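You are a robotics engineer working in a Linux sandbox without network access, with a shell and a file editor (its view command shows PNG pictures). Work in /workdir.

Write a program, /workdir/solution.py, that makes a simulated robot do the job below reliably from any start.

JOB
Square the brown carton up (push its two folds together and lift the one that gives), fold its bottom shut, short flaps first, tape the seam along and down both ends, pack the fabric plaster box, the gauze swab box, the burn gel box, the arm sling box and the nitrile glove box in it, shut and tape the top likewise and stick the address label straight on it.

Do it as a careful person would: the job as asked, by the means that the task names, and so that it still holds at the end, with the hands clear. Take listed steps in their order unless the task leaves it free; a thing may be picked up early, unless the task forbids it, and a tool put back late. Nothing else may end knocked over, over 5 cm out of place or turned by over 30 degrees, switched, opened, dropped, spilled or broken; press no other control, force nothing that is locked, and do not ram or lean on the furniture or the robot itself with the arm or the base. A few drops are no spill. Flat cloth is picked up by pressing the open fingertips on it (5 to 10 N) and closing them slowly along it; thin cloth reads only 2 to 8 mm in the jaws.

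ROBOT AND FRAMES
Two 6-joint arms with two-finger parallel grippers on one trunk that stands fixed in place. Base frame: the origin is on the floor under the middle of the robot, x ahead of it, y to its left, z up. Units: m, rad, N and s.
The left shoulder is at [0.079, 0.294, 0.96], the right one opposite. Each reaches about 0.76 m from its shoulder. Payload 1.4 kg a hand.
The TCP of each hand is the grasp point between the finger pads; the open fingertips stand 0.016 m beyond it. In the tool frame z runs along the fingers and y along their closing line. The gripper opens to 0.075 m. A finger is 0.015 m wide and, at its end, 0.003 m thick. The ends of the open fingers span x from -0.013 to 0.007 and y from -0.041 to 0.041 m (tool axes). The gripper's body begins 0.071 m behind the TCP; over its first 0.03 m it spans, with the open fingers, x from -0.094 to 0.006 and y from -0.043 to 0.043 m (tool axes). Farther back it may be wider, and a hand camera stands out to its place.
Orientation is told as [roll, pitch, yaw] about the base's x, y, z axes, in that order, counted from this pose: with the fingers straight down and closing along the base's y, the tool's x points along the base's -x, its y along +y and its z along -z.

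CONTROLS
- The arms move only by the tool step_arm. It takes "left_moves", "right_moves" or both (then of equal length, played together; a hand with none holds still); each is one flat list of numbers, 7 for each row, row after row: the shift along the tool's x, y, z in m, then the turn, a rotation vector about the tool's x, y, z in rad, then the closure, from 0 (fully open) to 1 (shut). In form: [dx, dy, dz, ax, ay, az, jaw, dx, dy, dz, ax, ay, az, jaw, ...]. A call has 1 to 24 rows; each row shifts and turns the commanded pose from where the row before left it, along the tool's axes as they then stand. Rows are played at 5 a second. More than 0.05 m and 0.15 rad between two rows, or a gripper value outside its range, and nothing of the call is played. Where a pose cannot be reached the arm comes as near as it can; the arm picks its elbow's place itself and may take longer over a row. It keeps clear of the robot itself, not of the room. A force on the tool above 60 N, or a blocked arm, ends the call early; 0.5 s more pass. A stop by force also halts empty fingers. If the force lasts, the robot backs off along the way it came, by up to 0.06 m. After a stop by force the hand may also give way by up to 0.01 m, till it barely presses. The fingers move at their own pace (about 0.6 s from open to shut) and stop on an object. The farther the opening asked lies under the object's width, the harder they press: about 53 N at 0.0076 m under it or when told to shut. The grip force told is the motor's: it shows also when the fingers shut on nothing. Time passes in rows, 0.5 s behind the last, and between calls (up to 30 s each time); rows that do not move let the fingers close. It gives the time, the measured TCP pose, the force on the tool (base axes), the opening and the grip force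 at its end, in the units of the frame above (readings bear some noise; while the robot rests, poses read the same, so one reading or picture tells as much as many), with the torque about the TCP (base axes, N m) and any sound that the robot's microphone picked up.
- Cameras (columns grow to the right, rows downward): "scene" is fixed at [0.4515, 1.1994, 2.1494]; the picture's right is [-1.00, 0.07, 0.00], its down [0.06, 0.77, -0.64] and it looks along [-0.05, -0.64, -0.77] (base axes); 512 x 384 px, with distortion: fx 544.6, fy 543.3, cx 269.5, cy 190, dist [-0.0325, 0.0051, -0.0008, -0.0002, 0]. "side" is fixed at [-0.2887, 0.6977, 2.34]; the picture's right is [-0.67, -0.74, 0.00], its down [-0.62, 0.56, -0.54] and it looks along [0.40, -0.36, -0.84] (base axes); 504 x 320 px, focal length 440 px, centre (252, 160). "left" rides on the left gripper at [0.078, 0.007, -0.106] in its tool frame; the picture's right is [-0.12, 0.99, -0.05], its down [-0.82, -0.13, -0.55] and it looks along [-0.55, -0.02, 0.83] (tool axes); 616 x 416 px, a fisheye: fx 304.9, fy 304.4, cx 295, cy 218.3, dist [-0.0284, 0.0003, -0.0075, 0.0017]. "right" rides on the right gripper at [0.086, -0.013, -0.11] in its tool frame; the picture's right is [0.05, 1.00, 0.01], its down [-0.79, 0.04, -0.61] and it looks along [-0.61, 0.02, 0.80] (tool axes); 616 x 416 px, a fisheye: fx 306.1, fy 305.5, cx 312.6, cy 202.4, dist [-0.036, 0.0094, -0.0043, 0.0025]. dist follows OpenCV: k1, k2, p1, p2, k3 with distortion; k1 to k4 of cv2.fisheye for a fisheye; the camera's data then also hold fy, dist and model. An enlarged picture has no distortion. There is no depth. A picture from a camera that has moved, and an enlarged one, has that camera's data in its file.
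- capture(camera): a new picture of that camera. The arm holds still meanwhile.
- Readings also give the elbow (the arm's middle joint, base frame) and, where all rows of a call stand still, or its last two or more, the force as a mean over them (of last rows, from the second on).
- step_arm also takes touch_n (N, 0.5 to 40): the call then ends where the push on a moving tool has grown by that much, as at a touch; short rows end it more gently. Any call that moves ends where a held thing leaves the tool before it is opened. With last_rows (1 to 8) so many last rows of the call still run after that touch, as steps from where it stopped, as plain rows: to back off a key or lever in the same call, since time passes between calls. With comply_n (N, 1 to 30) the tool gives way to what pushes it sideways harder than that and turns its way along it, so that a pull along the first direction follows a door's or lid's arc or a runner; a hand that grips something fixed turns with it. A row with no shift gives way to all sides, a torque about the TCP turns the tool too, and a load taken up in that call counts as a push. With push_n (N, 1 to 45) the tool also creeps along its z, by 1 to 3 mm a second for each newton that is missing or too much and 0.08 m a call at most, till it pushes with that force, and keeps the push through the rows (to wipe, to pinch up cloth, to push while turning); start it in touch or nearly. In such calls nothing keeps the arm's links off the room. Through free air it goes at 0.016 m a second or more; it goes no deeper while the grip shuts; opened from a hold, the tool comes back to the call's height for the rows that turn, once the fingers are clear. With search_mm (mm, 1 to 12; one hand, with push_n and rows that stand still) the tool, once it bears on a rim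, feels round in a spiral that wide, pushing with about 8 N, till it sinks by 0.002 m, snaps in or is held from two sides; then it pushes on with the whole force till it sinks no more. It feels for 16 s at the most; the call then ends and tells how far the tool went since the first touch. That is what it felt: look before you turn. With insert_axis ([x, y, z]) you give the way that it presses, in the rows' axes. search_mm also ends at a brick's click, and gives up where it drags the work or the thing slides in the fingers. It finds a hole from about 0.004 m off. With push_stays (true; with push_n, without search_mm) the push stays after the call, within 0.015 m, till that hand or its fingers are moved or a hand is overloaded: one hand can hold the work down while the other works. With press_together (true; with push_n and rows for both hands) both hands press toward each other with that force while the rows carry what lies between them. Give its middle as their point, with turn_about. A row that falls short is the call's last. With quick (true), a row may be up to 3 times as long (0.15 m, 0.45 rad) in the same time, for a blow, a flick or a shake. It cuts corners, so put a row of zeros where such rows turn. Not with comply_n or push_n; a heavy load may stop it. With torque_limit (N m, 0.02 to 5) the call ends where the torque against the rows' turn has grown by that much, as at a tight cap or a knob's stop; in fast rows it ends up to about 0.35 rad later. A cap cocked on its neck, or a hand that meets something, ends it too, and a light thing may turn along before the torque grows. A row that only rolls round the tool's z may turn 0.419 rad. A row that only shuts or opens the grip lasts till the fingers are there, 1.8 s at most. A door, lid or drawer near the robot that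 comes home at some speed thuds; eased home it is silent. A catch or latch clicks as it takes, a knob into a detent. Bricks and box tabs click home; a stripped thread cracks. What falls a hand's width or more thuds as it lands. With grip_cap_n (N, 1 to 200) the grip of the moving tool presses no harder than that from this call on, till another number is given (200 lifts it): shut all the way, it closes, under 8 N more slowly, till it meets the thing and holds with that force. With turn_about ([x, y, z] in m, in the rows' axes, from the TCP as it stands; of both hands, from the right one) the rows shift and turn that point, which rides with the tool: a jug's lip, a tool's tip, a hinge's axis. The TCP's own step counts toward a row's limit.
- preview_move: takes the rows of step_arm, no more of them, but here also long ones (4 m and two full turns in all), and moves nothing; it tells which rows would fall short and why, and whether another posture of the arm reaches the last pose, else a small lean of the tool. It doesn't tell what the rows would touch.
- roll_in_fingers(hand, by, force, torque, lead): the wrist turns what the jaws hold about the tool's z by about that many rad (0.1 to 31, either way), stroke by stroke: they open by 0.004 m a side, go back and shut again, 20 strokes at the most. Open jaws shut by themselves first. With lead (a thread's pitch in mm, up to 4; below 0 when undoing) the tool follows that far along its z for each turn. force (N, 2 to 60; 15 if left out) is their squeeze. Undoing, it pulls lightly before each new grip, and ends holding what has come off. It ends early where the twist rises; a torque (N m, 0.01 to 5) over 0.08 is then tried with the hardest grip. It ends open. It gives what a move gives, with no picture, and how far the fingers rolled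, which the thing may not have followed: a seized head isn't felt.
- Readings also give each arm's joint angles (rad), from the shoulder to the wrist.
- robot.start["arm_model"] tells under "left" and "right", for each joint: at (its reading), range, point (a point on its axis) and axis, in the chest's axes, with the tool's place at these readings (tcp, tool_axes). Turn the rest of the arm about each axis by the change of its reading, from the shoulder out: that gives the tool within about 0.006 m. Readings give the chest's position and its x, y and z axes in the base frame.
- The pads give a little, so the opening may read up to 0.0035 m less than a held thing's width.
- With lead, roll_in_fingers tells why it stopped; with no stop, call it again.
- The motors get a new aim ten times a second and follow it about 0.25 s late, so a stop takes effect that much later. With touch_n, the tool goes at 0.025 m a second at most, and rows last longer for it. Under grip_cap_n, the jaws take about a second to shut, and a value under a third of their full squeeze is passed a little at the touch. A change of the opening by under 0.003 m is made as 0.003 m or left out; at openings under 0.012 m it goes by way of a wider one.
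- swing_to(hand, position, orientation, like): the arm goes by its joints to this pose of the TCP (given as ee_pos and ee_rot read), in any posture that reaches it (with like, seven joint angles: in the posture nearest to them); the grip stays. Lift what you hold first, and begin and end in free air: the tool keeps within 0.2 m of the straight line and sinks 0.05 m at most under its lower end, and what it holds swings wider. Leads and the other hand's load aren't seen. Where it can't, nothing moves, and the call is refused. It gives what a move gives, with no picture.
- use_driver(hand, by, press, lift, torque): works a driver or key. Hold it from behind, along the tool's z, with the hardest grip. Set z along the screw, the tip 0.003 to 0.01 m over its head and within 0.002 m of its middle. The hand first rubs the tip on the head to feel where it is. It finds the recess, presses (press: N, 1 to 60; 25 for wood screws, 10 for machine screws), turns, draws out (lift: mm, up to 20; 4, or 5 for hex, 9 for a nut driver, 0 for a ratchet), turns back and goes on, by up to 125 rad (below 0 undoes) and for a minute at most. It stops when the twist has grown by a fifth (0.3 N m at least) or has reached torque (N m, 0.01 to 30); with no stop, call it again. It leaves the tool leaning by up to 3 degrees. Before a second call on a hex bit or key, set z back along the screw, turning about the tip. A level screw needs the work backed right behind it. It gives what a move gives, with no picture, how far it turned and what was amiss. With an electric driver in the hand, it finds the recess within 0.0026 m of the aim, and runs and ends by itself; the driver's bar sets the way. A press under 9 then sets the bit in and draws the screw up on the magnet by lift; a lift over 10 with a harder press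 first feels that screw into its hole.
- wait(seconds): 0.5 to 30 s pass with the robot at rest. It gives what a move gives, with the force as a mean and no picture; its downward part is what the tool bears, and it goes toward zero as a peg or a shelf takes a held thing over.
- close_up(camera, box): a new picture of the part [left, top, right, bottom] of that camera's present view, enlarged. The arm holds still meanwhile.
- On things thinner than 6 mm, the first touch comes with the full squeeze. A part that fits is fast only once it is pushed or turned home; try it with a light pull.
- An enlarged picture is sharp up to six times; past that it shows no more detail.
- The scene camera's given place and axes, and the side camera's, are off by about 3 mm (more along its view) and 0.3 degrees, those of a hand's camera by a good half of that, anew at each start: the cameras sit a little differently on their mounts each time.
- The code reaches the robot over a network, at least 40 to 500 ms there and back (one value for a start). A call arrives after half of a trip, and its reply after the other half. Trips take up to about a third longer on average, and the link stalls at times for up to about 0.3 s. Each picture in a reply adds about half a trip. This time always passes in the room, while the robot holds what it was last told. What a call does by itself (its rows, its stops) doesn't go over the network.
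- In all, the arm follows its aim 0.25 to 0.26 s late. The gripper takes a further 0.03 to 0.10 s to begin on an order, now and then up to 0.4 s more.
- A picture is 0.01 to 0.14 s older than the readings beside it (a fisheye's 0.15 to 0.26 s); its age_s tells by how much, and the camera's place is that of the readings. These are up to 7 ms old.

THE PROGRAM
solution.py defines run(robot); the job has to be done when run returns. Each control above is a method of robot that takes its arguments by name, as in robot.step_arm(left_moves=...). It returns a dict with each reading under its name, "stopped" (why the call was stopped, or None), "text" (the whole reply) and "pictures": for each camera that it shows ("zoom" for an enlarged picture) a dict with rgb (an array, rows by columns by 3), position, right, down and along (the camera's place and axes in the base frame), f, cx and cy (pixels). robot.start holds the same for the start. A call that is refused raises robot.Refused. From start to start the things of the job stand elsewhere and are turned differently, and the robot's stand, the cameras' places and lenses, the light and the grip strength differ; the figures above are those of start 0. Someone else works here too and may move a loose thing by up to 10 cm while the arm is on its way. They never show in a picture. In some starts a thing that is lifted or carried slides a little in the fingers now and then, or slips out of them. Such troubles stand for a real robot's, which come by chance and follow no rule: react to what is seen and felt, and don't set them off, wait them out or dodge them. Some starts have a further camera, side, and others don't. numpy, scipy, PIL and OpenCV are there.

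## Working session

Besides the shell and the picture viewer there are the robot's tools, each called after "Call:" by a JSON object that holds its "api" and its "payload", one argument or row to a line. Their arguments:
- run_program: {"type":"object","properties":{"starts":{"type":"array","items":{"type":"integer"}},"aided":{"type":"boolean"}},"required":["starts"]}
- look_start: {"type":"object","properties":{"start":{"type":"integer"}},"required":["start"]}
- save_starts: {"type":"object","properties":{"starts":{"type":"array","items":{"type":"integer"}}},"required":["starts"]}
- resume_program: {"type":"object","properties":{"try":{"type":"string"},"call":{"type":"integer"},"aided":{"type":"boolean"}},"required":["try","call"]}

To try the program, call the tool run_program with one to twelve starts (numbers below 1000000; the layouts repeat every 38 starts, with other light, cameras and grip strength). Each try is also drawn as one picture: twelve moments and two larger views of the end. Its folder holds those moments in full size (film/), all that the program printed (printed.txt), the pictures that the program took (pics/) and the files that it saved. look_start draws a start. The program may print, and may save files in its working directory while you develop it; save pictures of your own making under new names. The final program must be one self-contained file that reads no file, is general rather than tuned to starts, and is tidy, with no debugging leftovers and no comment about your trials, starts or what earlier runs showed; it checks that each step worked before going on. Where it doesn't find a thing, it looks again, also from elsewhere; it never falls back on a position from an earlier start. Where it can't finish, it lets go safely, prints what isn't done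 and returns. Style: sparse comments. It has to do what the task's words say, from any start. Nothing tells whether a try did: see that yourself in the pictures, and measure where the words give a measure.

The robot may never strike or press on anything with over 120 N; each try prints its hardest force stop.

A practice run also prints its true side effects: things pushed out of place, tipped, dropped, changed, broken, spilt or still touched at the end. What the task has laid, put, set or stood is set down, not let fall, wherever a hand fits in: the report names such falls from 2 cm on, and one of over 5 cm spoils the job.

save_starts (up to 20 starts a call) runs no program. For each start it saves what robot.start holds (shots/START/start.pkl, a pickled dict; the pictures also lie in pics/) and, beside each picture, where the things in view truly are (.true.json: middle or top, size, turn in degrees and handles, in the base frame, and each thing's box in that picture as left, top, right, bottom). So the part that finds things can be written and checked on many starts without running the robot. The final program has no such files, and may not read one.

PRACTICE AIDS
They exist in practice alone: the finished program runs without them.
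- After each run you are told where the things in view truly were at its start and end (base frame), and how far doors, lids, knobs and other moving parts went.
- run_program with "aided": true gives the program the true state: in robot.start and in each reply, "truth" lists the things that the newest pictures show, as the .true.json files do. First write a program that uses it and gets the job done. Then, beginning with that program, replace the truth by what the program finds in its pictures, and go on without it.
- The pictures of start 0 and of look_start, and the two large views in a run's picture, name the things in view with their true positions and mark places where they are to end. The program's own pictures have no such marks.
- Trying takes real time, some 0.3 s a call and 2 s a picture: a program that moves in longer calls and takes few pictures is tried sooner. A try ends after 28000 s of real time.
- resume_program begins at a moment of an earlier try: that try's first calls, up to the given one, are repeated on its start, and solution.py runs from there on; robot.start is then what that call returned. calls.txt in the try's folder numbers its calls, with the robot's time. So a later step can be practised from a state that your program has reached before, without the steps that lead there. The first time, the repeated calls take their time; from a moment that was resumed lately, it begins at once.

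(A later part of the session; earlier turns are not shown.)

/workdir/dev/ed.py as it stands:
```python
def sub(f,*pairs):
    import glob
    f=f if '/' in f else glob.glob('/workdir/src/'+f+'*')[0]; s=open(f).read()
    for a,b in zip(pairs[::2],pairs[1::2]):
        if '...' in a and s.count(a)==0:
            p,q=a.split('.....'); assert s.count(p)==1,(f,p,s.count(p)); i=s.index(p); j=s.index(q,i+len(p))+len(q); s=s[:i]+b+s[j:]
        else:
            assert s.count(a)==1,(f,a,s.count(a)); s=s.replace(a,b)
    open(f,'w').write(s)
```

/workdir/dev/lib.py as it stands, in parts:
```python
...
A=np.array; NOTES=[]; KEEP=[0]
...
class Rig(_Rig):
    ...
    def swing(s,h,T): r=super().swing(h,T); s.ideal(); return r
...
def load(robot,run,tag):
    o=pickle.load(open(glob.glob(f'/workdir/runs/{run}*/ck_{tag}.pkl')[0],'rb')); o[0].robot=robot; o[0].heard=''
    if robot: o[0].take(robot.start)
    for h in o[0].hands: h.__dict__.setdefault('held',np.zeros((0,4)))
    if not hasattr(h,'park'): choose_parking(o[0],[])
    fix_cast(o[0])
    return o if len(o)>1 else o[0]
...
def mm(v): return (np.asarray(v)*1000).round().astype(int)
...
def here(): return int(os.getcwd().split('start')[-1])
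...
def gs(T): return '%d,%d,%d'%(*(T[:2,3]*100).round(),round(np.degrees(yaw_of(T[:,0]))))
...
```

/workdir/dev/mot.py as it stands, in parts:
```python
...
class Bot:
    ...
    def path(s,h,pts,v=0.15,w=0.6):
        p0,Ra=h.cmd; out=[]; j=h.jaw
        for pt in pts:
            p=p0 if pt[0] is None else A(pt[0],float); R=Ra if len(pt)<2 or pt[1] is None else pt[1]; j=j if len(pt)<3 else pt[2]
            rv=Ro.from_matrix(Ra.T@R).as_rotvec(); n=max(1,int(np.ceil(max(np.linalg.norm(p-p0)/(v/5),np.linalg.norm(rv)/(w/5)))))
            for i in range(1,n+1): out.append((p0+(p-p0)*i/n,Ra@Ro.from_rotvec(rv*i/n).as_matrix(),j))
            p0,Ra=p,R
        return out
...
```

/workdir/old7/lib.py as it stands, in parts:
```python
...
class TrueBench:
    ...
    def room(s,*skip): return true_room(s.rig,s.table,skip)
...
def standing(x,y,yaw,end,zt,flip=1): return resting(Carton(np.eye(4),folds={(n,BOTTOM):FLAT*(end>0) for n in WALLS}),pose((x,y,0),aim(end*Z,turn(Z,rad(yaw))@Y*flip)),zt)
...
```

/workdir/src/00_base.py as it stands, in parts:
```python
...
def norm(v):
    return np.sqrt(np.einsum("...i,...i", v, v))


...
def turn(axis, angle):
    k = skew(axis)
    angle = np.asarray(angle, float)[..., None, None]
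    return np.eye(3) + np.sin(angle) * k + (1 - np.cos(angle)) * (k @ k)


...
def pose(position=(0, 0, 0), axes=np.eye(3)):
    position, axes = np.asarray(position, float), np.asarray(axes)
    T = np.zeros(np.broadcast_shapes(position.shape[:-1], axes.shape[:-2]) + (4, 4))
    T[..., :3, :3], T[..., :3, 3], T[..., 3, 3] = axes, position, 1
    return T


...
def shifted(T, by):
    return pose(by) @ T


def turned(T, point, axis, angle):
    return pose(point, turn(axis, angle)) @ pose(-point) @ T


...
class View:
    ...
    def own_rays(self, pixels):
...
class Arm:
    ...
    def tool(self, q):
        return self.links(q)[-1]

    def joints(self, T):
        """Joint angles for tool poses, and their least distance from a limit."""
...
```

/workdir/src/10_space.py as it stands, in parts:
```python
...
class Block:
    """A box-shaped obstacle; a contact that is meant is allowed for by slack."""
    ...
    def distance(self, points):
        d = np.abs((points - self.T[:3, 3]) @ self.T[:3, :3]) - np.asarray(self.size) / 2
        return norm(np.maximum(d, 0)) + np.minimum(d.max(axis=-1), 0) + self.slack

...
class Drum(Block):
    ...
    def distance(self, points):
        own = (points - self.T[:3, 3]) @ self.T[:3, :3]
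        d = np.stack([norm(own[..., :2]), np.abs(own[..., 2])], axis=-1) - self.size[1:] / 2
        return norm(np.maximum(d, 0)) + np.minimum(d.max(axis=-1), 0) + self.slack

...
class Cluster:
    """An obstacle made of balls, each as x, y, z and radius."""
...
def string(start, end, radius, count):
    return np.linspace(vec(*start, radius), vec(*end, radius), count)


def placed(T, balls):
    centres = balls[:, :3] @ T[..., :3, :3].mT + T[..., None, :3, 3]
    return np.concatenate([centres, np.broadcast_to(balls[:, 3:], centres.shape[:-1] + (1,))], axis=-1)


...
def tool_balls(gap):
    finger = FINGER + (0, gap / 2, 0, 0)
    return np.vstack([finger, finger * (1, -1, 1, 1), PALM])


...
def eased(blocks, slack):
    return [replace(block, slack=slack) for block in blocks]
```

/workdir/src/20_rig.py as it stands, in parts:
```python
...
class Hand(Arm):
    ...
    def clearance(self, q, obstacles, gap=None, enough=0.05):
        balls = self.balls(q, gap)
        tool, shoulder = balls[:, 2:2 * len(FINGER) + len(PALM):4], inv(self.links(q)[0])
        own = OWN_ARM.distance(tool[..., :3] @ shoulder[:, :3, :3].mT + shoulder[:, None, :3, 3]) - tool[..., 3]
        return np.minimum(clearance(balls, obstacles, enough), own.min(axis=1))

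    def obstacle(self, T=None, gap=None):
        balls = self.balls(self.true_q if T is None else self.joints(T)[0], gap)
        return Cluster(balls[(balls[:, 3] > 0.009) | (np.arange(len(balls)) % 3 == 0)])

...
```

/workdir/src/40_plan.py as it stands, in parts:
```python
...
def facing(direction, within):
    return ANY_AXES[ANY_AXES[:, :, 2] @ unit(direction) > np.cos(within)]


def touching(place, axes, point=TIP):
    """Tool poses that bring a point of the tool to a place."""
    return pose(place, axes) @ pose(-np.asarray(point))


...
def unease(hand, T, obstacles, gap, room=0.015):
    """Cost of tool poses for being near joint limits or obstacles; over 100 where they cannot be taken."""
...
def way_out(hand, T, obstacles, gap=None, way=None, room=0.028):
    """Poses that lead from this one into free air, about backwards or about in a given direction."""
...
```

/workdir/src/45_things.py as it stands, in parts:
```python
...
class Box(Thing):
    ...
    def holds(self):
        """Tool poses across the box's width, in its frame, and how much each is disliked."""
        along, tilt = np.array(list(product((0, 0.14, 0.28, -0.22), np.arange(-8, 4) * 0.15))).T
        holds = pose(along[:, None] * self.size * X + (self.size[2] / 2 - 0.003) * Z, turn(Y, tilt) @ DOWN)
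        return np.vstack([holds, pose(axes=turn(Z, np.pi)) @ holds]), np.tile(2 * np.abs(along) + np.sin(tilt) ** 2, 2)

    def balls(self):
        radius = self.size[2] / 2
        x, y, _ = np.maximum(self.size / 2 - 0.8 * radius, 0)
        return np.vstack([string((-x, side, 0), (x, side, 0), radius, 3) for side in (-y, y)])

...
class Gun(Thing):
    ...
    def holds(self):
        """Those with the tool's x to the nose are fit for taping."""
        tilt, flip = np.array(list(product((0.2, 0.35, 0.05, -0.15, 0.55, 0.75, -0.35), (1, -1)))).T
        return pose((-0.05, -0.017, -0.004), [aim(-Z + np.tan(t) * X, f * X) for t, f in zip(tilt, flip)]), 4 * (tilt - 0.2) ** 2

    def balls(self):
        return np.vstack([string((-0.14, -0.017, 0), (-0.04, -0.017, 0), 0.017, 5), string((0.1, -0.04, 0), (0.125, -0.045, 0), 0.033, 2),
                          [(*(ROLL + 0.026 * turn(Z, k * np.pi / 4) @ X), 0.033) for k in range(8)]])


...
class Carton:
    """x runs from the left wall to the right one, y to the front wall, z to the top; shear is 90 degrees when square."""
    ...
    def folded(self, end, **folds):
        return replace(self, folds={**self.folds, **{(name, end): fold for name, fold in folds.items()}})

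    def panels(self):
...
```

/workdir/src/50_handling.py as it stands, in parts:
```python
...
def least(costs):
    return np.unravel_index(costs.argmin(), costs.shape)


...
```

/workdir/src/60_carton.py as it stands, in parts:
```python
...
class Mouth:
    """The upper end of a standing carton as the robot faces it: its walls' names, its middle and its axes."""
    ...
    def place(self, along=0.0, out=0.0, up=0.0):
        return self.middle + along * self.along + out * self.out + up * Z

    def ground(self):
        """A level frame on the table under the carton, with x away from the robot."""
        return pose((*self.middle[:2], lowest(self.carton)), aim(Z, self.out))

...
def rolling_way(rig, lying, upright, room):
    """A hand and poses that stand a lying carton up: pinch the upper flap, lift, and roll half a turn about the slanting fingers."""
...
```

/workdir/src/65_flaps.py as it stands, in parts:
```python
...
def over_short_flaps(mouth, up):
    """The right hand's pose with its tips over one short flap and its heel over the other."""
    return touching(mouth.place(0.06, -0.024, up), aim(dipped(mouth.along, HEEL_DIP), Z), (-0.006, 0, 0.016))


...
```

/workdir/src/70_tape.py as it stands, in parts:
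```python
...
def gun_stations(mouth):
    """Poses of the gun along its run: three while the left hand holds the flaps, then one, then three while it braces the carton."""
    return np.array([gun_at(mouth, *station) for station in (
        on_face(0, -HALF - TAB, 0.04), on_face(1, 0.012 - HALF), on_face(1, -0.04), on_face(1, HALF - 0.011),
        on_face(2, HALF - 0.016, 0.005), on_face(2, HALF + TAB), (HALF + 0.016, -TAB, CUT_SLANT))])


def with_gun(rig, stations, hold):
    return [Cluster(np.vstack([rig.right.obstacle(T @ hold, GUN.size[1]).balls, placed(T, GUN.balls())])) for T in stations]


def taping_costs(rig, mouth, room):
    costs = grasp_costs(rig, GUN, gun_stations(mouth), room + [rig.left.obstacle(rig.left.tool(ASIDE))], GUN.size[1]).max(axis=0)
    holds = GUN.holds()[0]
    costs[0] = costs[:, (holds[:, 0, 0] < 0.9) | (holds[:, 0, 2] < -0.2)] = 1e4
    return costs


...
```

Call:
{"api": "resume_program", "payload": {
  "try": "087_start57",
  "call": 217,
  "aided": true
}}

```text
start 57: the program ran to its end; ended at 400 s after 33 calls; force stops 0; side effects: rc carton right bottom is still touched; rc carton front bottom is still touched; rc carton left bottom is still touched; rc carton back bottom is still touched; picture: runs/089_start57/film.png
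truly, at the start (base frame, m): brown carton middle [0.376, -0.001, 0.743], turned -98.0 degrees; fabric plaster box middle [0.458, 0.245, 0.754], turned -146.0 degrees; brown carton inside top [0.332, 0.005, 0.819], turned -98.0 degrees; gauze swab box middle [0.356, 0.166, 0.76], turned -32.0 degrees; burn gel box middle [0.407, -0.564, 0.756], turned 115.0 degrees; arm sling box middle [0.353, 0.29, 0.756], turned -57.0 degrees; nitrile glove box middle [0.184, -0.506, 0.757], turned 165.0 degrees; address label middle [0.574, 0.154, 0.816], turned -75.0 degrees; red tape gun middle [0.339, -0.373, 0.77], turned 1.0 degrees; brown carton right bottom flap middle [0.266, -0.173, 0.745], turned to -0.0 degrees (shut 90.0, open 0.0); brown carton right wall middle [0.35, -0.185, 0.745], turned to 2.0 degrees (shut 90.0, open 0.0); brown carton right top flap middle [0.434, -0.196, 0.745], turned to -0.0 degrees (shut 90.0, open 0.0); brown carton back bottom flap middle [0.267, -0.137, 0.752], turned to 0.0 degrees (shut 90.0, open 0.0); brown carton back wall middle [0.355, -0.15, 0.752], turned to 178.0 degrees (shut 90.0, open 0.0); brown carton back top flap middle [0.443, -0.162, 0.752], turned to 0.0 degrees (shut 90.0, open 0.0)
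truly, at the end (base frame, m): brown carton middle [0.417, -0.057, 0.867], turned 120.0 degrees; fabric plaster box middle [0.458, 0.245, 0.754], turned -146.0 degrees; brown carton inside top [0.35, -0.096, 0.912], turned 120.0 degrees; gauze swab box middle [0.549, 0.276, 0.76], turned -91.0 degrees; burn gel box middle [0.474, -0.549, 0.756], turned -135.0 degrees; arm sling box middle [0.353, 0.29, 0.756], turned -57.0 degrees; nitrile glove box middle [0.184, -0.506, 0.757], turned 165.0 degrees; address label middle [0.574, 0.154, 0.816], turned -75.0 degrees; brown carton right bottom flap middle [0.31, -0.029, 0.907], turned to 101.2 degrees (shut 90.0, open 0.0); brown carton back bottom flap middle [0.277, -0.131, 0.956], turned to -6.5 degrees (shut 90.0, open 0.0); brown carton right wall middle [0.292, 0.004, 0.867], turned to 87.3 degrees (shut 90.0, open 0.0); brown carton back wall middle [0.28, -0.128, 0.867], turned to 92.7 degrees (shut 90.0, open 0.0); brown carton front bottom flap middle [0.405, -0.064, 0.954], turned to 20.7 degrees (shut 90.0, open 0.0); brown carton left bottom flap middle [0.387, -0.157, 0.904], turned to 104.6 degrees (shut 90.0, open 0.0); brown carton right top flap middle [0.293, 0.004, 0.782], turned to 0.1 degrees (shut 90.0, open 0.0); brown carton back top flap middle [0.281, -0.128, 0.779], turned to 0.5 degrees (shut 90.0, open 0.0)
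truly, parts that move: brown carton right bottom flap turns from 90 (shut) to 0 (open) degrees: -0 at the start, -0 to 151 on the way, 101.2 at the end; brown carton right wall turns from 90 (shut) to 0 (open) degrees: 2 at the start, 2 to 135 on the way, 87.3 at the end; brown carton right top flap turns from 90 (shut) to 0 (open) degrees: -0 at the start, -0 to 0.1 on the way, 0.1 at the end; brown carton back bottom flap turns from 90 (shut) to 0 (open) degrees: 0 at the start, -15.8 to 0 on the way, -6.5 at the end; brown carton back wall turns from 90 (shut) to 0 (open) degrees: 178 at the start, 45 to 178 on the way, 92.7 at the end; brown carton back top flap turns from 90 (shut) to 0 (open) degrees: 0 at the start, -0.8 to 1.1 on the way, 0.5 at the end; brown carton front bottom flap turns from 90 (shut) to 0 (open) degrees: 0 at the start, -6.2 to 20.7 on the way, 20.7 at the end; brown carton left bottom flap turns from 90 (shut) to 0 (open) degrees: 0 at the start, 0 to 130.1 on the way, 104.6 at the end
heel 231
231 sh=87 bb=-3 lb=104 rb=100 c[ 345 -100  868] x[-0.42  0.91 -0.  ] z[ 0.  0. -1.] L[-0.3  0.6  0.6] R[0.  0.3 1.1] 2.5 [0 0 0]
236 sh=87 bb=-3 fb=12 lb=105 rb=101 c[347 -98 867] x[-0.45  0.89  0.  ] z[-0.  0. -1.] L[-4.1  5.8  5.5] R[-0.3  0.9  0.7] 2.8 [ 0 -2 -2]
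241 sh=87 bb=-5 fb=19 lb=104 rb=101 c[351 -96 867] x[-0.49  0.87 -0.  ] z[ 0. -0. -1.] L[-12.5  15.1   9.3] R[-1.1  0.3  1.1] 4.7 [-7 -7 -5]
246 sh=87 bb=-6 fb=20 lb=104 rb=101 c[350 -96 867] x[-0.5   0.87  0.  ] z[ 0.  0. -1.] L[ 3.6 -0.5  2.4] R[-1.6 -0.5  1.3] 11.5 [-15 -11 -15]
```

View /workdir/view/a.png

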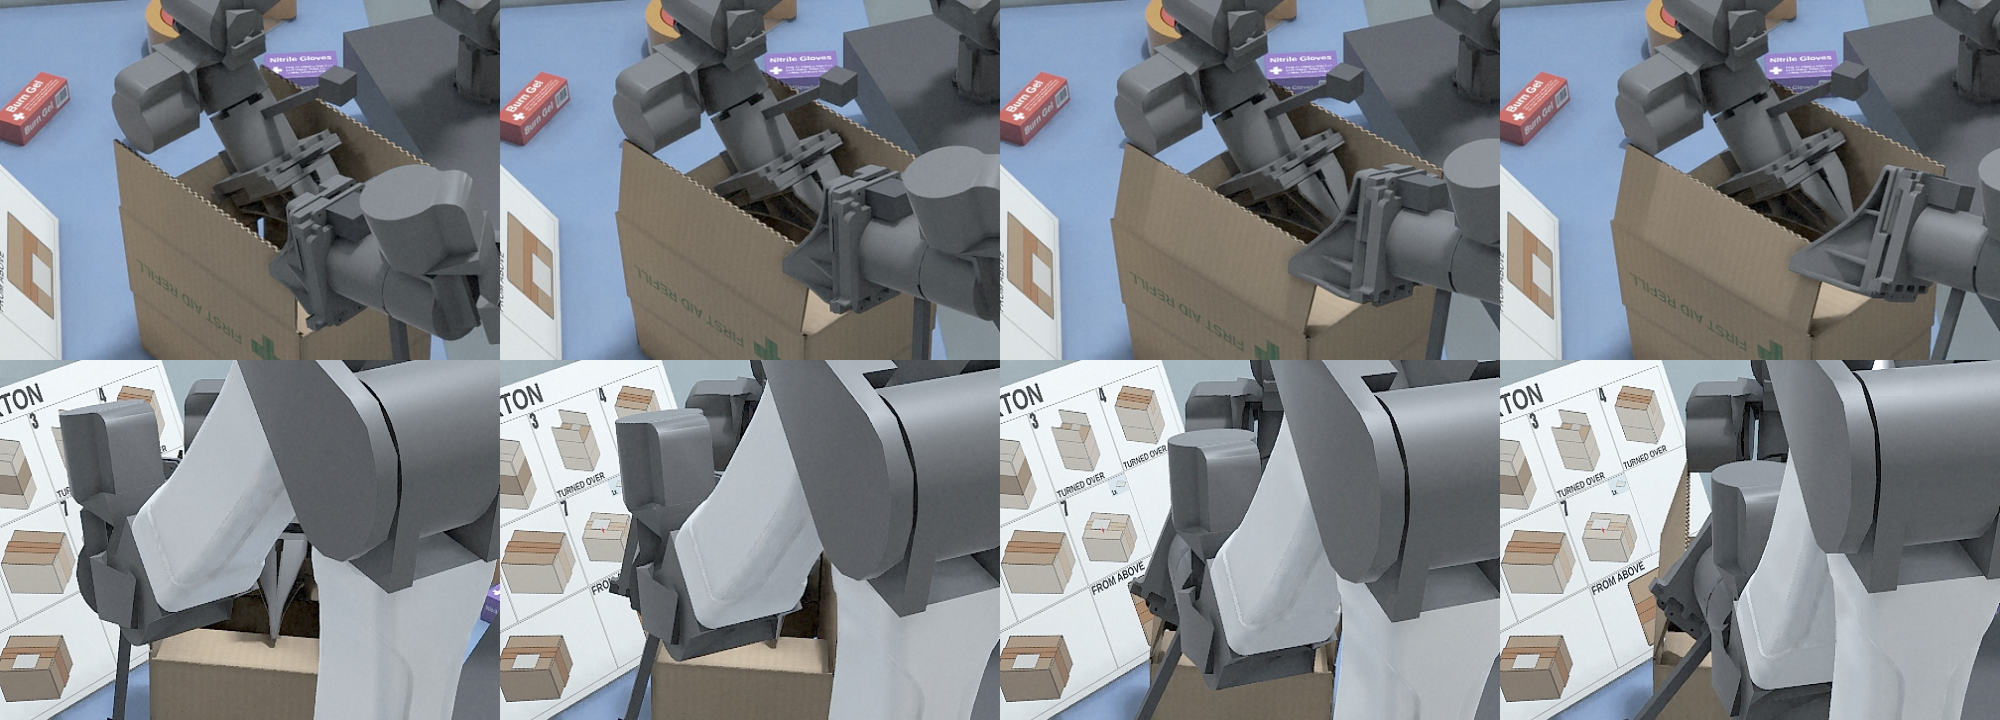

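```bash
cd /workdir && cat runs/089_start57/log.txt | cut -c1-200; cat > /tmp/t.py <<'E'
from lib import *
b,w,lay,way=load(None,'089_start57','heel')
l,r=b.hands; m=Mouth(w.carton)
F=pose(m.middle,np.c_[m.out,m.along,Z]); print(gs(m.ground()))
for h in b.hands:
    print(h.name,h.true_q, 'T',mm((inv(F)@h.T)[:3,3]),(inv(F)@h.T)[:3,:3].T.round(2))
for T in way:
    B=l.balls(l.joints(T)[0],CARD); R=r.balls(r.true_q)
    d=cdist(B[:,:3],R[:,:3])-B[:,3:]-R[:,3]; i,j=least(d); print(mm(d.min()),i,j,len(B), 'limbs',mm(d[:,-12:].min()))
E
dev/py /tmp/t.py
```

```text
221 SEE carton confirm:172 scle 46/50 d -1,-1,0/0 sh=88 fb=-2 lb=79 rb=90 ft=3 ERR -5,-1,1/0 sh87 
236 TEXT  the right forearm leant on something, up to 4 N
241 TEXT  the right forearm leant on something, up to 23 N
246 TEXT  the right forearm leant on something, up to 31 N
Traceback (most recent call last):
  File "/tmp/t.py", line 1, in <module>
    from lib import *
ModuleNotFoundError: No module named 'lib'
```

```bash
cd /workdir && cat dev/py; cat > dev/t1.py <<'E'
from lib import *
for run,k in (('083_start30','7'),('087_start57','7'),('087_start57','17'),('087_start71','7'),('087_start71','17'),('087_start38','7'),('087_start45','7')):
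    b,w,lay=load(None,run,k)
    l,r=b.hands; m=Mouth(w.carton)
    F=pose(m.middle,np.c_[m.out,m.along,Z])
    T=over_short_flaps(m,-.011); q=r.joints(T)[0]; B=r.balls(q,0)
    out=[]
    for f in rad(A([0,15,30,45])):
        p=m.folded(FLAT,0,f).panels()[m.far,m.end]; d=p.distance(B[:,:3])-B[:,3]; out.append((mm(d[:-12].min()),mm(d[-12:].min())))
    p=m.folded(FLAT,0,0).panels()[m.near,m.end]; d=p.distance(B[:,:3])-B[:,3]
    print(run,k,gs(m.ground()),q.round(2),A(out).tolist(),'near',mm(d.min()),mm(at(inv(F),B[-2,:3])))
E
dev/py t1.py
```

```text
#!/bin/sh
083_start30 7 36,-8,29 [ 0.38  0.43  1.81  1.02 -0.73  1.39] [[51, -6], [33, -16], [14, -9], [-2, 6]] near 3 [  50 -100   90]
087_start57 7 34,-10,25 [ 0.35  0.34  1.96  0.91 -0.73  1.46] [[51, -5], [33, -14], [14, -6], [-2, 8]] near 3 [ 51 -97  93]
087_start57 17 36,-11,26 [ 0.31  0.57  1.98  0.73 -0.72  1.37] [[51, -6], [33, -17], [14, -10], [-2, 5]] near 3 [  50 -101   89]
087_start71 7 40,-10,18 [ 0.31  0.44  1.8   0.91 -0.73  1.56] [[51, -2], [33, -9], [14, -1], [-2, 10]] near 3 [ 51 -91  98]
087_start71 17 41,-11,24 [ 0.26  0.68  1.75  0.85 -0.72  1.36] [[51, -6], [33, -18], [14, -11], [-2, 5]] near 3 [  49 -102   88]
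087_start38 7 42,-1,23 [ 0.5   0.64  1.51  0.91 -0.73  1.7 ] [[51, 4], [33, -2], [14, 6], [-2, 14]] near 3 [ 50 -83 105]
087_start45 7 42,-18,4 [ 0.1   0.37  1.92  0.83 -0.73  1.6 ] [[51, 0], [33, -7], [14, 1], [-2, 11]] near 3 [ 51 -89 101]
```

```bash
cd /workdir && cat > dev/t1.py <<'E'
from lib import *
for run,k in (('087_start57','17'),('087_start71','17'),('087_start38','7')):
    b,w,lay=load(None,run,k)
    l,r=b.hands; m=Mouth(w.carton)
    for yaw,roll in ((0,0),(6,0),(12,0),(18,0),(0,8),(6,8),(0,16),(-6,16)):
        T=over_short_flaps(m,-.006); T=turned(T,m.place(-.06,-.024),Z,-rad(yaw)); T=turned(T,m.place(-.06,-.024,0.0),m.along,-rad(roll)); q=r.joints(T)[0]; B=r.balls(q,0)
        out=[]
        for f in rad(A([0,15,25,35,45])):
            p=m.folded(FLAT,0,f).panels()[m.far,m.end]; d=p.distance(B[:,:3])-B[:,3]; out.append((mm(d[:-12].min()),mm(d[-12:].min())))
        p=m.folded(FLAT,0,0).panels()[m.near,m.end]; d=p.distance(B[:,:3])-B[:,3]
        print(yaw,roll,q[3:].round(2),A(out).tolist(),'near',mm(d.min()))
E
dev/py t1.py
```

```text
0 0 [ 0.75 -0.72  1.37] [[51, -3], [32, -13], [20, -10], [9, 0], [-1, 10]] near 3
6 0 [ 0.64 -0.73  1.51] [[46, 3], [26, -5], [14, -3], [5, 5], [-5, 15]] near 3
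12 0 [ 0.52 -0.73  1.65] [[41, 10], [21, 2], [9, 4], [0, 11], [-8, 19]] near 3
18 0 [ 0.41 -0.72  1.79] [[36, 18], [17, 10], [4, 11], [-3, 18], [-11, 24]] near 3
0 8 [ 0.57 -0.74  1.36] [[54, 13], [41, 1], [28, 0], [16, 5], [5, 15]] near -6
6 8 [ 0.45 -0.75  1.5 ] [[55, 20], [36, 9], [24, 8], [12, 12], [3, 21]] near 0
0 16 [ 0.38 -0.77  1.35] [[56, 29], [48, 16], [36, 13], [23, 14], [11, 21]] near -14
-6 16 [ 0.49 -0.75  1.21] [[56, 23], [47, 9], [38, 6], [25, 8], [13, 15]] near -14
0 0 [ 0.86 -0.72  1.36] [[51, -4], [32, -13], [20, -10], [9, -1], [-1, 10]] near 3
6 0 [ 0.75 -0.73  1.5 ] [[46, 3], [26, -6], [14, -4], [4, 5], [-5, 14]] near 3
12 0 [ 0.63 -0.73  1.64] [[41, 10], [21, 2], [9, 3], [0, 11], [-8, 19]] near 3
18 0 [ 0.51 -0.72  1.78] [[36, 17], [17, 10], [4, 11], [-4, 17], [-11, 23]] near 3
0 8 [ 0.68 -0.74  1.35] [[54, 13], [41, 1], [28, 0], [16, 5], [5, 14]] near -6
6 8 [ 0.56 -0.75  1.49] [[54, 19], [36, 8], [24, 7], [12, 11], [3, 20]] near 0
0 16 [ 0.48 -0.77  1.34] [[56, 29], [48, 16], [36, 12], [23, 14], [11, 20]] near -14
-6 16 [ 0.6  -0.75  1.2 ] [[56, 23], [47, 9], [38, 5], [25, 7], [13, 14]] near -14
0 0 [ 0.92 -0.73  1.7 ] [[51, 8], [32, 3], [19, 7], [9, 14], [-1, 19]] near 3
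6 0 [ 0.8  -0.72  1.84] [[46, 16], [26, 11], [14, 13], [4, 18], [-5, 23]] near 3
12 0 [ 0.69 -0.69  1.97] [[41, 24], [21, 18], [9, 20], [0, 23], [-8, 27]] near 3
18 0 [ 0.58 -0.66  2.1 ] [[36, 31], [17, 25], [4, 26], [-4, 28], [-11, 31]] near 3
0 8 [ 0.72 -0.72  1.7 ] [[54, 25], [41, 17], [28, 17], [16, 22], [5, 27]] near -6
6 8 [ 0.6  -0.7   1.84] [[54, 33], [36, 24], [24, 24], [12, 28], [3, 32]] near 0
0 16 [ 0.51 -0.7   1.7 ] [[56, 42], [48, 31], [35, 29], [22, 31], [11, 37]] near -14
-6 16 [ 0.63 -0.71  1.56] [[56, 35], [47, 24], [38, 22], [25, 25], [13, 32]] near -14
```

```bash
cd /workdir && grep -n "TEXT\|TROUB" runs/087_start60/log.txt | cut -c1-260 | head -5; grep == runs/087_start60/log.txt | tail -1; cat > dev/t1.py <<'E'
from lib import *
b,w,lay=load(None,'087_start60','5')
lying=w.carton; up=standing(lying,lay.folding[-1],-1)
h,way=rolling_way(b,lying,up,w.room(Carton))
P=way_out(h,way[0],w.room()+TRUNK,.06)
for T in P[::2]+P[-1:]:
    q=h.joints(T)[0]; print(mm(T[:3,3]),T[:3,2].round(2),T[:3,0].round(2),q.round(2),mm(h.clearance(q[None],TRUNK,.06)),mm(h.clearance(q[None],[],.06)))
v=b.fixed['scene']; im=cv2.resize(v.rgb[...,::-1],None,fx=1.6,fy=1.6); cv2.imwrite('/workdir/view/a.png',(255*(im/255.)**.6).astype(np.uint8))
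E
dev/py t1.py
```

```text
14:146 TEXT travel:139<hover:162<stand_up:170 right hand OOR: row 11 (row 11: the arm would meet the robot's body; short by 0.006 m and 0.017 rad)
18:149 TEXT travel:139<hover:162<reach:167 right hand OOR: row 1 (row 1: the arm would meet the robot's body; short by 0.02 m and 0.105 rad)
19:149 TROUBLE a move was stopped: a pose was out of reach travel:139<hover:162<reach:167<stand_up:172<stand:207<persist:35
20:153 TEXT withdraw:173<let_go:152 right hand OOR: row 1 (row 1: the arm would meet the robot's body; short by 0.013 m and 0.035 rad)
== 5 stand the carton up call 143 t=200 real 251 cpu 46
[ 278 -223  896] [ 0.85 -0.08 -0.52] [-0.05 -1.    0.08] [ 1.12 -0.36  2.91  0.07  0.93 -0.72] [18] [18]
[ 262 -220  915] [ 0.85 -0.08 -0.52] [-0.05 -1.    0.08] [ 1.23 -0.44  2.83  0.36  0.98 -0.55] [5] [5]
[ 249 -214  939] [ 0.85 -0.08 -0.52] [-0.05 -1.    0.08] [ 1.32 -0.46  2.72  0.64  1.01 -0.39] [-4] [-4]
[ 239 -203  967] [ 0.85 -0.08 -0.52] [-0.05 -1.    0.08] [ 1.4  -0.43  2.57  0.88  1.02 -0.24] [-5] [-5]
[ 229 -191  996] [ 0.85 -0.08 -0.52] [-0.05 -1.    0.08] [ 1.47 -0.38  2.42  1.09  1.03 -0.1 ] [-4] [-4]
[ 219 -179 1024] [ 0.85 -0.08 -0.52] [-0.05 -1.    0.08] [ 1.53 -0.32  2.27  1.28  1.03  0.01] [4] [4]
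[ 209 -167 1052] [ 0.85 -0.08 -0.52] [-0.05 -1.    0.08] [ 1.59 -0.26  2.12  1.46  1.02  0.12] [7] [7]
[ 193 -127 1061] [ 0.85 -0.02 -0.53] [-0.05 -1.   -0.03] [ 1.66 -0.14  1.96  1.5   1.    0.25] [17] [17]
[ 169  -83 1061] [ 0.84  0.05 -0.54] [-0.05 -0.99 -0.16] [ 1.73 -0.02  1.82  1.5   0.99  0.38] [34] [34]
[ 169  -83 1061] [ 0.84  0.05 -0.54] [-0.05 -0.99 -0.16] [ 1.73 -0.02  1.82  1.5   0.99  0.38] [34] [34]
```

View /workdir/view/a.png

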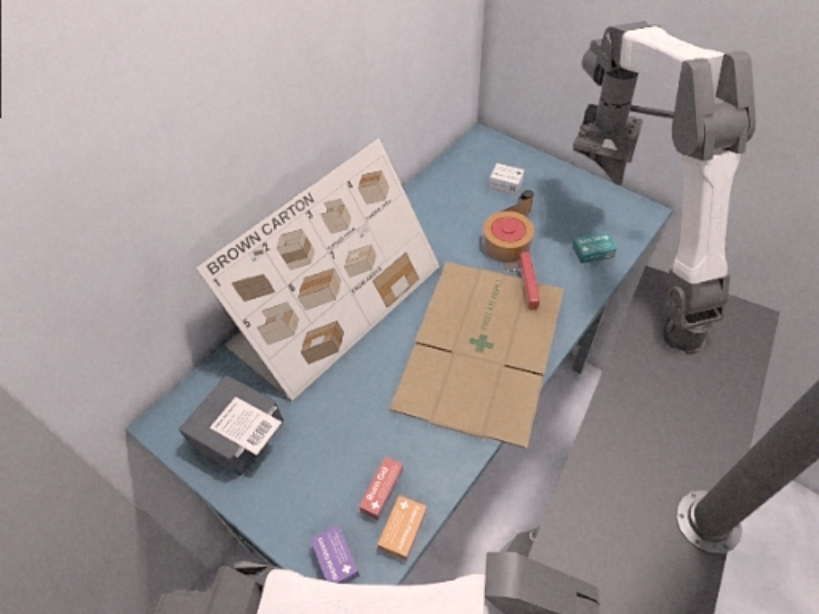

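```bash
cd /workdir && cat > dev/t1.py <<'E'
from lib import *
b,w,lay=load(None,'087_start60','5')
v=b.fixed['scene']
for px in ((710,521),(695,516),(728,530),(678,512),(742,530)):
    d=v.own_rays(A(px)/1.6)[0]@v.T[:3,:3].T; print(v.T[:3,3]+d*(0.91-v.T[2,3])/d[2])
E
dev/py t1.py; dev/who 087_start38 385 412 | cut -c1-150; grep -n "roll\|hold_long" runs/087_start38/log.txt | cut -c1-200 | head; head -3 runs/087_start38/log.txt | cut -c1-200; grep layout runs/087*/log.txt
```

```text
[-0.044  0.017  0.91 ]
[-0.025  0.02   0.91 ]
[-0.068  0.018  0.91 ]
[-0.003  0.025  0.91 ]
[-0.085  0.01   0.91 ]
385 press:84 rip r[382 54 1117] g21.8 F[1.3 -0.3 6.8] e[-2 2 0]
386 press:84 r[366 69 1113] g21.8 F[1.4 -0.2 6.6] e[0 1 0]
387 press:84 rip r[354 82 1109] g21.8 F[1.1 -0.5 7.3] e[-1 2 -1]
388 press:84 r[341 97 1104] g21.8 F[1.7 -0.3 6.5] e[-1 0 0]
389 press:84 rip r[326 111 1098] g21.8 F[0.4 -0.7 7.4] e[1 -1 0]
390 press:84 r[314 122 1092] g21.8 F[0.7 -0.6 7.5] e[0 1 0]
391 press:84 r[305 131 1087] g21.8 F[0.8 -0.6 7.4] e[0 1 0]
392 press:84 rip r[296 139 1084] g21.8 F[0.6 -0.6 7.1] e[1 0 0]
393 press:84 r[289 148 1078] g21.8 F[0.6 -0.6 7.3] e[0 1 0]
394 press:84 r[282 155 1074] g21.8 F[0.7 -0.5 7.6] e[-1 0 0]
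395 press:84 rip r[277 160 1074] g21.8 F[1. -0.5 7.3] e[-1 -1 0]
396 press:84 r[275 163 1075] g21.8 F[1. -0.4 7.5] e[-1 -1 0]
397 travel:130 l[212 706 941] g0.0 F[-0.1 -0.1 -0.2] e[1 -1 1]
398 travel:139 l[436 95 960] g0.0 F[0.5 -0.1 0.5] e[0 -1 3]
399 reach:167 l[435 94 939] g0.0 F[0.5 -0.4 0.2] e[1 0 0]
400 brace:137 l[433 94 931] g0.0 F[0.1 -0.2 6.2] e[3 1 0]
401 brace:137 l[433 93 933] g0.0 F[-0.3 -0. 12.8] e[3 1 -2]
402 brace:137 l[432 92 934] g0.0 F[-0.6 -0.3 19.2] e[4 3 -3]
403 hover:78 r[255 181 1058] g21.8 F[-0.2 0.6 1.1] e[0 -1 -4]
404 hover:79 r[254 184 1047] g21.8 F[-0.5 0.6 1.3] e[1 0 4]
405 hover:79 r[254 184 1046] g21.8 F[0.2 0.7 0.7] e[1 0 4]
406 hover:79 r[254 185 1046] g21.8 F[0.5 0.8 0.2] e[1 0 4]
407 press:84 rip r[259 182 1048] g21.8 F[-2.4 4.1 0.1] e[-1 1 1]
408 press:84 r[264 172 1036] g21.8 F[-0.9 3.4 -0.5] e[-6 18 -3]
409 press:84 r[272 161 1028] g21.8 F[-2.6 2.7 0.9] e[-5 27 -5]
410 press:84 r[288 142 1021] g21.8 F[-2.6 1.6 0.1] e[-6 38 -6]
411 press:84 r[307 120 1015] g21.8 F[-2.7 0.6 0.2] e[-7 49 -8]
412 press:84 r[327 97 1007] g21.8 F[-3.3 -0.1 0.2] e[-5 54 -7]
43:343 SEE carton confirm:172<hold_long_flaps:128 scsi 53/63 d 0,-1,0/0 sh=87 bb=52 fb=38 lb=89 rb=87 ERR -3,0,2/0 sh87 
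44:353 SEE carton hold_long_flaps:131 scsi 50/71 d -9,-8,0/0 sh=88 bb=90 fb=89 lb=90 rb=89 ERR -4,2,3/0 sh87 
45:362 roll 0 True 8 calls off [ 5 -5  0]
46:374 roll 1 True 10 calls off [ 5 -5  1]
47:396 roll 1 True 19 calls off [ 5 -5  4]
49:430 roll 2 False 24 calls off [ 566 -571    4]
54:FAILED a move was stopped: stopped in row 9 (right hand): the held thing left the tool; the commanded pose is now the measured one travel:139<hover:162<lay:56<put_down:134<let_go:155<persist:39  li
74 SEE arm sli confirm:172<shove:77 scsi 77/50 d -1,1,0/0 ERR [-4  1  1]/0 tilt0
82 SEE arm sli seek:162<shove:81 scsi 74/20 d 0,0,-1/0 ERR [-5  3  2]/0 tilt0
89 MISS arm sli confirm:172<shove:77 scri 31/10 d -7,2,0/0 ERR [-26 -61   2]/0 tilt0
runs/087_start38/log.txt:layout 44,0,25 44,0,45 44,-1,30 46,-1,45 57,-32,75
runs/087_start43/log.txt:layout 36,3,35 36,3,50 38,-6,30 41,-8,30 52,-40,60
runs/087_start45/log.txt:layout 43,-17,10 44,-9,40 43,-17,10 43,-14,25 49,-65,-105
runs/087_start57/log.txt:layout 33,-11,25 35,-8,35 35,-11,25 38,-17,15 30,-57,-135
runs/087_start60/log.txt:layout 40,-13,25 40,-13,25 41,-19,5 40,-16,20 44,-57,45
runs/087_start71/log.txt:layout 41,-9,20 41,-9,35 41,-11,25 41,-11,25 37,-47,45
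```

```bash
cd /workdir && cat > /tmp/e.py <<'E'
import sys; sys.path.insert(0,'/workdir/dev')
from ed import sub
sub('10','LIMBS = (string((0, 0, 0.09), (0, 0, UPPER), 0.048, 4), string((-0.055, 0, 0.05), (-0.06, 0, 0.245), 0.042, 5),',
 'LIMBS = (string((0, 0, 0.1), (0, 0, UPPER), 0.062, 4), string((-0.055, 0, 0.03), (-0.06, 0, 0.24), 0.052, 5),')
sub('40','TRUNK = [Block(pose((-0.07, 0, 0.86)), (0.44, 0.9, 0.1)), Block(pose((-0.07, 0, 0.45)), (0.36, 0.36, 0.8))]',
'''TRUNK = [Block(pose((-0.07, 0, 0.86)), (0.44, 0.9, 0.1)), Block(pose((-0.07, 0, 0.45)), (0.36, 0.36, 0.8)),
         Block(pose((-0.044, 0.01, 1.3)), (0.08, 0.09, 0.8))]''')
sub('45','OPEN_WIDTH, 9.0, np.pi / 2','OPEN_WIDTH, 5.0, np.pi / 2')
E
python3 /tmp/e.py; cat > dev/t1.py <<'E'
from lib import *
for st in (38,43,45,57,60,71):
    b,w,lay=load(None,'087_start%d'%st,'0')
    for end in (-1,1):
        m=Mouth(standing(Carton(pose()).folded(BOTTOM, **dict.fromkeys(WALLS, FLAT * (end == TOP))), lay.taping[end], end)); m=Mouth(m.folded(FLAT,FLAT,FLAT))
        c=taping_costs(b,m,lay.fixed)[1]; hold=GUN.holds()[0][c.argmin()]
        obs=lay.fixed+TRUNK+with_gun(b,gun_stations(m)[3:],hold)
        out=[]
        for axes,outs in ((facing(-Z,1.3),(0,.02,.04,.06)),(LEVEL_AXES[::1]@np.eye(3),(0.05,.065))):
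          for o in outs:
            best=(1e9,)
            for al in (-.03,0,.03,.06):
                T=touching(m.place(al,o,0),axes); T=T[b.left.joints(T)[1]>.05]
                if not len(T): continue
                B=placed(T,tool_balls(0)); top=Block(pose(m.place(0,0,-.05),aim(Z,m.along)),(2*HALF,2*HALF_WIDTH,.1))
                T=shifted(T,-clearance(B[:,np.r_[:12,36:48]],[top])[:,None]*Z); T=T[clearance(placed(T,tool_balls(0)),[top])>-.001]
                if not len(T): continue
                cost=unease(b.left,T,obs+eased([top],.025),0,.025); k=cost.argmin()
                best=min(best,(cost[k],al,T[k]),key=lambda x:x[0])
            out.append('%d:'%(o*100)+('%.1f a%d z%s'%(best[0],best[1]*100,(best[2][:3,2]@np.c_[m.out,m.along,Z]).round(1)) if best[0]<100 else '-'))
        print(st,end,gs(m.ground()),'%.1f'%c.min(),' | '.join(out))
E
dev/py t1.py
```

```text
38 -1 44,0,45 0.1 0:- | 2:- | 4:- | 6:- | 5:- | 6:-
38 1 46,-1,45 0.1 0:- | 2:3.4 a6 z[-0.6 -0.7 -0.5] | 4:1.8 a6 z[-0.4 -0.8 -0.5] | 6:1.5 a6 z[-0.4 -0.8 -0.5] | 5:2.3 a6 z[-0.6 -0.8 -0.2] | 6:2.1 a6 z[-0.5 -0.8 -0.2]
43 -1 36,3,50 106.1 0:- | 2:- | 4:- | 6:- | 5:- | 6:-
43 1 41,-8,30 0.2 0:- | 2:- | 4:- | 6:3.6 a6 z[-0.3 -0.7 -0.6] | 5:- | 6:-
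45 -1 44,-9,40 0.1 0:- | 2:2.8 a6 z[-0.7 -0.6 -0.5] | 4:0.2 a6 z[-0.5 -0.7 -0.5] | 6:0.1 a6 z[-0.5 -0.7 -0.5] | 5:0.3 a6 z[-0.5 -0.8 -0.2] | 6:0.2 a6 z[-0.5 -0.8 -0.2]
45 1 43,-14,25 0.2 0:- | 2:- | 4:2.2 a6 z[-0.5 -0.7 -0.5] | 6:1.8 a6 z[-0.3 -0.8 -0.5] | 5:2.2 a6 z[-0.6 -0.8 -0.2] | 6:1.6 a6 z[-0.6 -0.8 -0.2]
57 -1 35,-8,35 3.6 0:- | 2:3.8 a6 z[-0.6 -0.6 -0.5] | 4:1.2 a6 z[-0.5 -0.8 -0.5] | 6:0.8 a6 z[-0.5 -0.8 -0.5] | 5:1.7 a6 z[-0.5 -0.9 -0.2] | 6:1.4 a6 z[-0.6 -0.8 -0.2]
57 1 38,-17,15 0.3 0:- | 2:- | 4:- | 6:- | 5:- | 6:-
60 -1 40,-13,25 0.2 0:- | 2:- | 4:- | 6:- | 5:- | 6:-
60 1 40,-16,20 0.2 0:- | 2:- | 4:3.4 a6 z[-0.5 -0.8 -0.5] | 6:2.7 a6 z[-0.5 -0.8 -0.5] | 5:3.9 a6 z[-0.6 -0.8 -0.2] | 6:3.0 a6 z[-0.5 -0.8 -0.2]
71 -1 41,-9,35 0.2 0:- | 2:- | 4:1.8 a6 z[-0.5 -0.8 -0.5] | 6:1.3 a6 z[-0.5 -0.8 -0.5] | 5:2.4 a6 z[-0.6 -0.8 -0.2] | 6:1.8 a6 z[-0.5 -0.9 -0.2]
71 1 41,-11,25 0.2 0:- | 2:- | 4:- | 6:3.4 a6 z[-0.3 -0.8 -0.5] | 5:- | 6:-
```

```bash
cd /workdir && ls -t dev/*.py | head -8; grep -l "probe.pkl" dev/*.py runs/088_start71/*.py 2>/dev/null; cat runs/088_start71/solution.py 2>/dev/null | head -50; ls runs/088_start71
```

```text
dev/t1.py
dev/t.py
dev/t_dry.py
dev/main.py
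dev/lib.py
dev/t_map.py
dev/ed.py
dev/benches.py
dev/t.py
runs/088_start71/solution.py
import os,sys
for k in ("OMP_NUM_THREADS","OPENBLAS_NUM_THREADS"): os.environ[k]="1"
sys.path.insert(0,"/workdir/dev")
from lib import *
def rows(P): return [float(x) for a,c in zip(P,P[1:]) for x in (*(inv(a)@c)[:3,3],*log((inv(a)@c)[:3,:3]),0)]
def run(robot):
    b=Rig(robot); L,R=b.hands; rng=np.random.default_rng(1); out=[]
    b.swing(L,L.tool(vec(.7,.3,1.4,.8,0,0))); b.swing(R,R.tool(vec(0,.3,1.4,.8,0,0)))
    q0=[h.joints(h.order)[0] for h in b.hands]
    def rnd(h,k,n):
        while True:
            T=pose(rng.uniform((.2,-.15,.8),(.5,.2,1.08)),ANY_AXES[rng.integers(len(ANY_AXES))]); q,m=h.joints(T); Q=np.linspace(q0[k],q,n)
            if m>.05 and np.all(norm(h.joints(h.tool(Q))[0]-Q)<1e-3) and h.clearance(Q,TRUNK,.075).min()>.03: return Q
    while len(out)<900:
        QR=rnd(R,1,7); QL=rnd(L,0,60); c=clearance(L.balls(QL,.075),[Cluster(R.balls(QR[-1],.075))],.1)
        if c.min()>0 or c[0]<.08: continue
        i,j=np.argmax(c<.07),np.argmax(c<max(c.min()+1e-6,-.035)); QL=np.vstack([np.linspace(QL[0],QL[i],7)[:-1],np.linspace(QL[i],QL[j],19)]); QR=np.vstack([QR,[QR[-1]]*18])
        try: r=robot.preview_move(right_moves=rows(R.tool(QR)),left_moves=rows(L.tool(QL)))['text']
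        except robot.Refused as e: r='REFUSED %s'%e
        out.append((QL,QR,r))
    pickle.dump((out,L,R),open('probe.pkl','wb'))
calls.txt
film
film.png
pics
printed.txt
probe.pkl
solution.py
who.txt
```

```bash
cd /workdir && cat dev/t.py; python3 -c "import torch" ; python3 -c "import jax"; python3 - <<'E'
import sys; sys.path.insert(0,'/workdir/dev')
from lib import *
o,L,R=pickle.load(open('/workdir/runs/088_start71/probe.pkl','rb'))
for x in o[:4]: print(x[2][:330])
E
```

```text
from lib import *
import re,collections
out,L,R=pickle.load(open('/workdir/runs/088_start71/probe.pkl','rb'))
def part(i): return 'tip' if i%36<16 and i<72 else 'fing' if i<72 else 'palm' if i<87 else 'motor' if i<90 else 'stick' if i<94 else 'cam' if i==94 else 'upper' if i<99 else 'fore' if i<104 else 'wrist'
D=collections.defaultdict(list); none=0
for QL,QR,r in out:
    m=re.search(r'left hand[^(]*\(row (\d+): the arm would meet the other',r)
    if not m and 'every' not in r: continue
    k=int(m[1]) if m else 24; none+=not m
    if k<7: continue
    a,c=L.balls(QL[k],.075),R.balls(QR[k],.075); d=cdist(a[:,:3],c[:,:3])-a[:,3:]-c[:,3]; i,j=least(d)
    D[tuple(sorted((part(i),part(j))))].append(d.min())
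print(none)
for k,v in sorted(D.items(),key=lambda x:-np.percentile(x[1],90)):
    if len(v)>5: print(*k,len(v),mm(np.percentile(v,(10,50,90,100))),end='; ')
every row is in reach
left hand would fall short: row 18, 19, 20, 21, 22, 23, 24 (row 18: the arm would meet the other arm; short by 0.005 m and 0.017 rad; another posture of the arm reaches the last pose)
left hand would fall short: row 20, 21, 22, 23, 24 (row 20: the arm would meet the other arm; short by 0.008 m and 0.017 rad; another posture of the arm reaches the last pose)
left hand would fall short: row 20, 21, 22, 23, 24 (row 20: the arm would meet the other arm; short by 0.009 m and 0.017 rad; another posture of the arm reaches the last pose)Traceback (most recent call last):
  File "<string>", line 1, in <module>
    import torch
ModuleNotFoundError: No module named 'torch'
Traceback (most recent call last):
  File "<string>", line 1, in <module>
    import jax
ModuleNotFoundError: No module named 'jax'
```

```bash
cd /workdir && cat > solution.py <<'E'
import os,sys
for k in ("OMP_NUM_THREADS","OPENBLAS_NUM_THREADS"): os.environ[k]="1"
sys.path.insert(0,"/workdir/dev")
from lib import *
def rows(P): return [float(x) for a,c in zip(P,P[1:]) for x in (*(inv(a)@c)[:3,3],*log((inv(a)@c)[:3,:3]),0)]
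def run(robot):
    b=Rig(robot); L,R=b.hands; rng=np.random.default_rng(here()); out=[]
    b.swing(L,L.tool(vec(.7,.3,1.4,.8,0,0))); b.swing(R,R.tool(vec(0,.3,1.4,.8,0,0)))
    q0=[h.joints(h.order)[0] for h in b.hands]
    def ok(h,k,n,T):
        q,m=h.joints(T); Q=np.linspace(q0[k],q,n)
        if m>.05 and np.all(norm(h.joints(h.tool(Q))[0]-Q)<1e-3) and h.clearance(Q,TRUNK,.075).min()>.015: return Q
    def rnd(): return pose(rng.uniform((.2,-.2,.8),(.52,.28,1.1)),ANY_AXES[rng.integers(len(ANY_AXES))])
    t0=time.time()
    while len(out)<1400 and time.time()-t0<800:
        if len(out)%3: TR_,TL=rnd(),rnd()
        else:
            end=rng.choice([-1,1]); g=pose((rng.uniform(.34,.48),rng.uniform(-.18,.04),.74),turn(Z,rng.uniform(.25,.9)))
            m=Mouth(standing(Carton(pose()).folded(BOTTOM, **dict.fromkeys(WALLS, FLAT * (end == TOP))), g, end))
            TR_=gun_stations(m)[rng.integers(3,7)]@GUN.holds()[0][rng.choice([0,2,4])]
            T=touching(m.place(rng.uniform(-.03,.07),rng.uniform(-.03,.05)),ANY_AXES); T=T[L.joints(T)[1]>.05]
            if not len(T): continue
            T=T[clearance(placed(T,tool_balls(0)),[R.obstacle(TR_)])>0]
            if not len(T): continue
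            TL=T[rng.integers(len(T))]
        QR=ok(R,1,7,TR_)
        if QR is None: continue
        QL=ok(L,0,60,TL)
        if QL is None: continue
        RB=R.balls(QR[-1],.075); c=clearance(L.balls(QL,.075),[Cluster(RB)],.1)
        if c.min()>-.005 or c[0]<.05: continue
        a=L.balls(QL[np.argmax(c<0)],.075); i,j=least(cdist(a[:,:3],RB[:,:3])-a[:,3:]-RB[:,3])
        if not(95<=i<104 or 95<=j<104) and rng.random()>.1: continue
        i,j=np.argmax(c<.04),np.argmax(c<max(c.min()+1e-6,-.045)); QL=np.vstack([np.linspace(QL[0],QL[i],7)[:-1],np.linspace(QL[i],QL[j],19)]); QR=np.vstack([QR,[QR[-1]]*18])
        try: r=robot.preview_move(right_moves=rows(R.tool(QR)),left_moves=rows(L.tool(QL)))['text']
        except robot.Refused as e: r='REFUSED %s'%e
        out.append((QL,QR,r))
    pickle.dump((out,L,R),open('probe.pkl','wb')); print(len(out))
E
```

```text
(no output)
```

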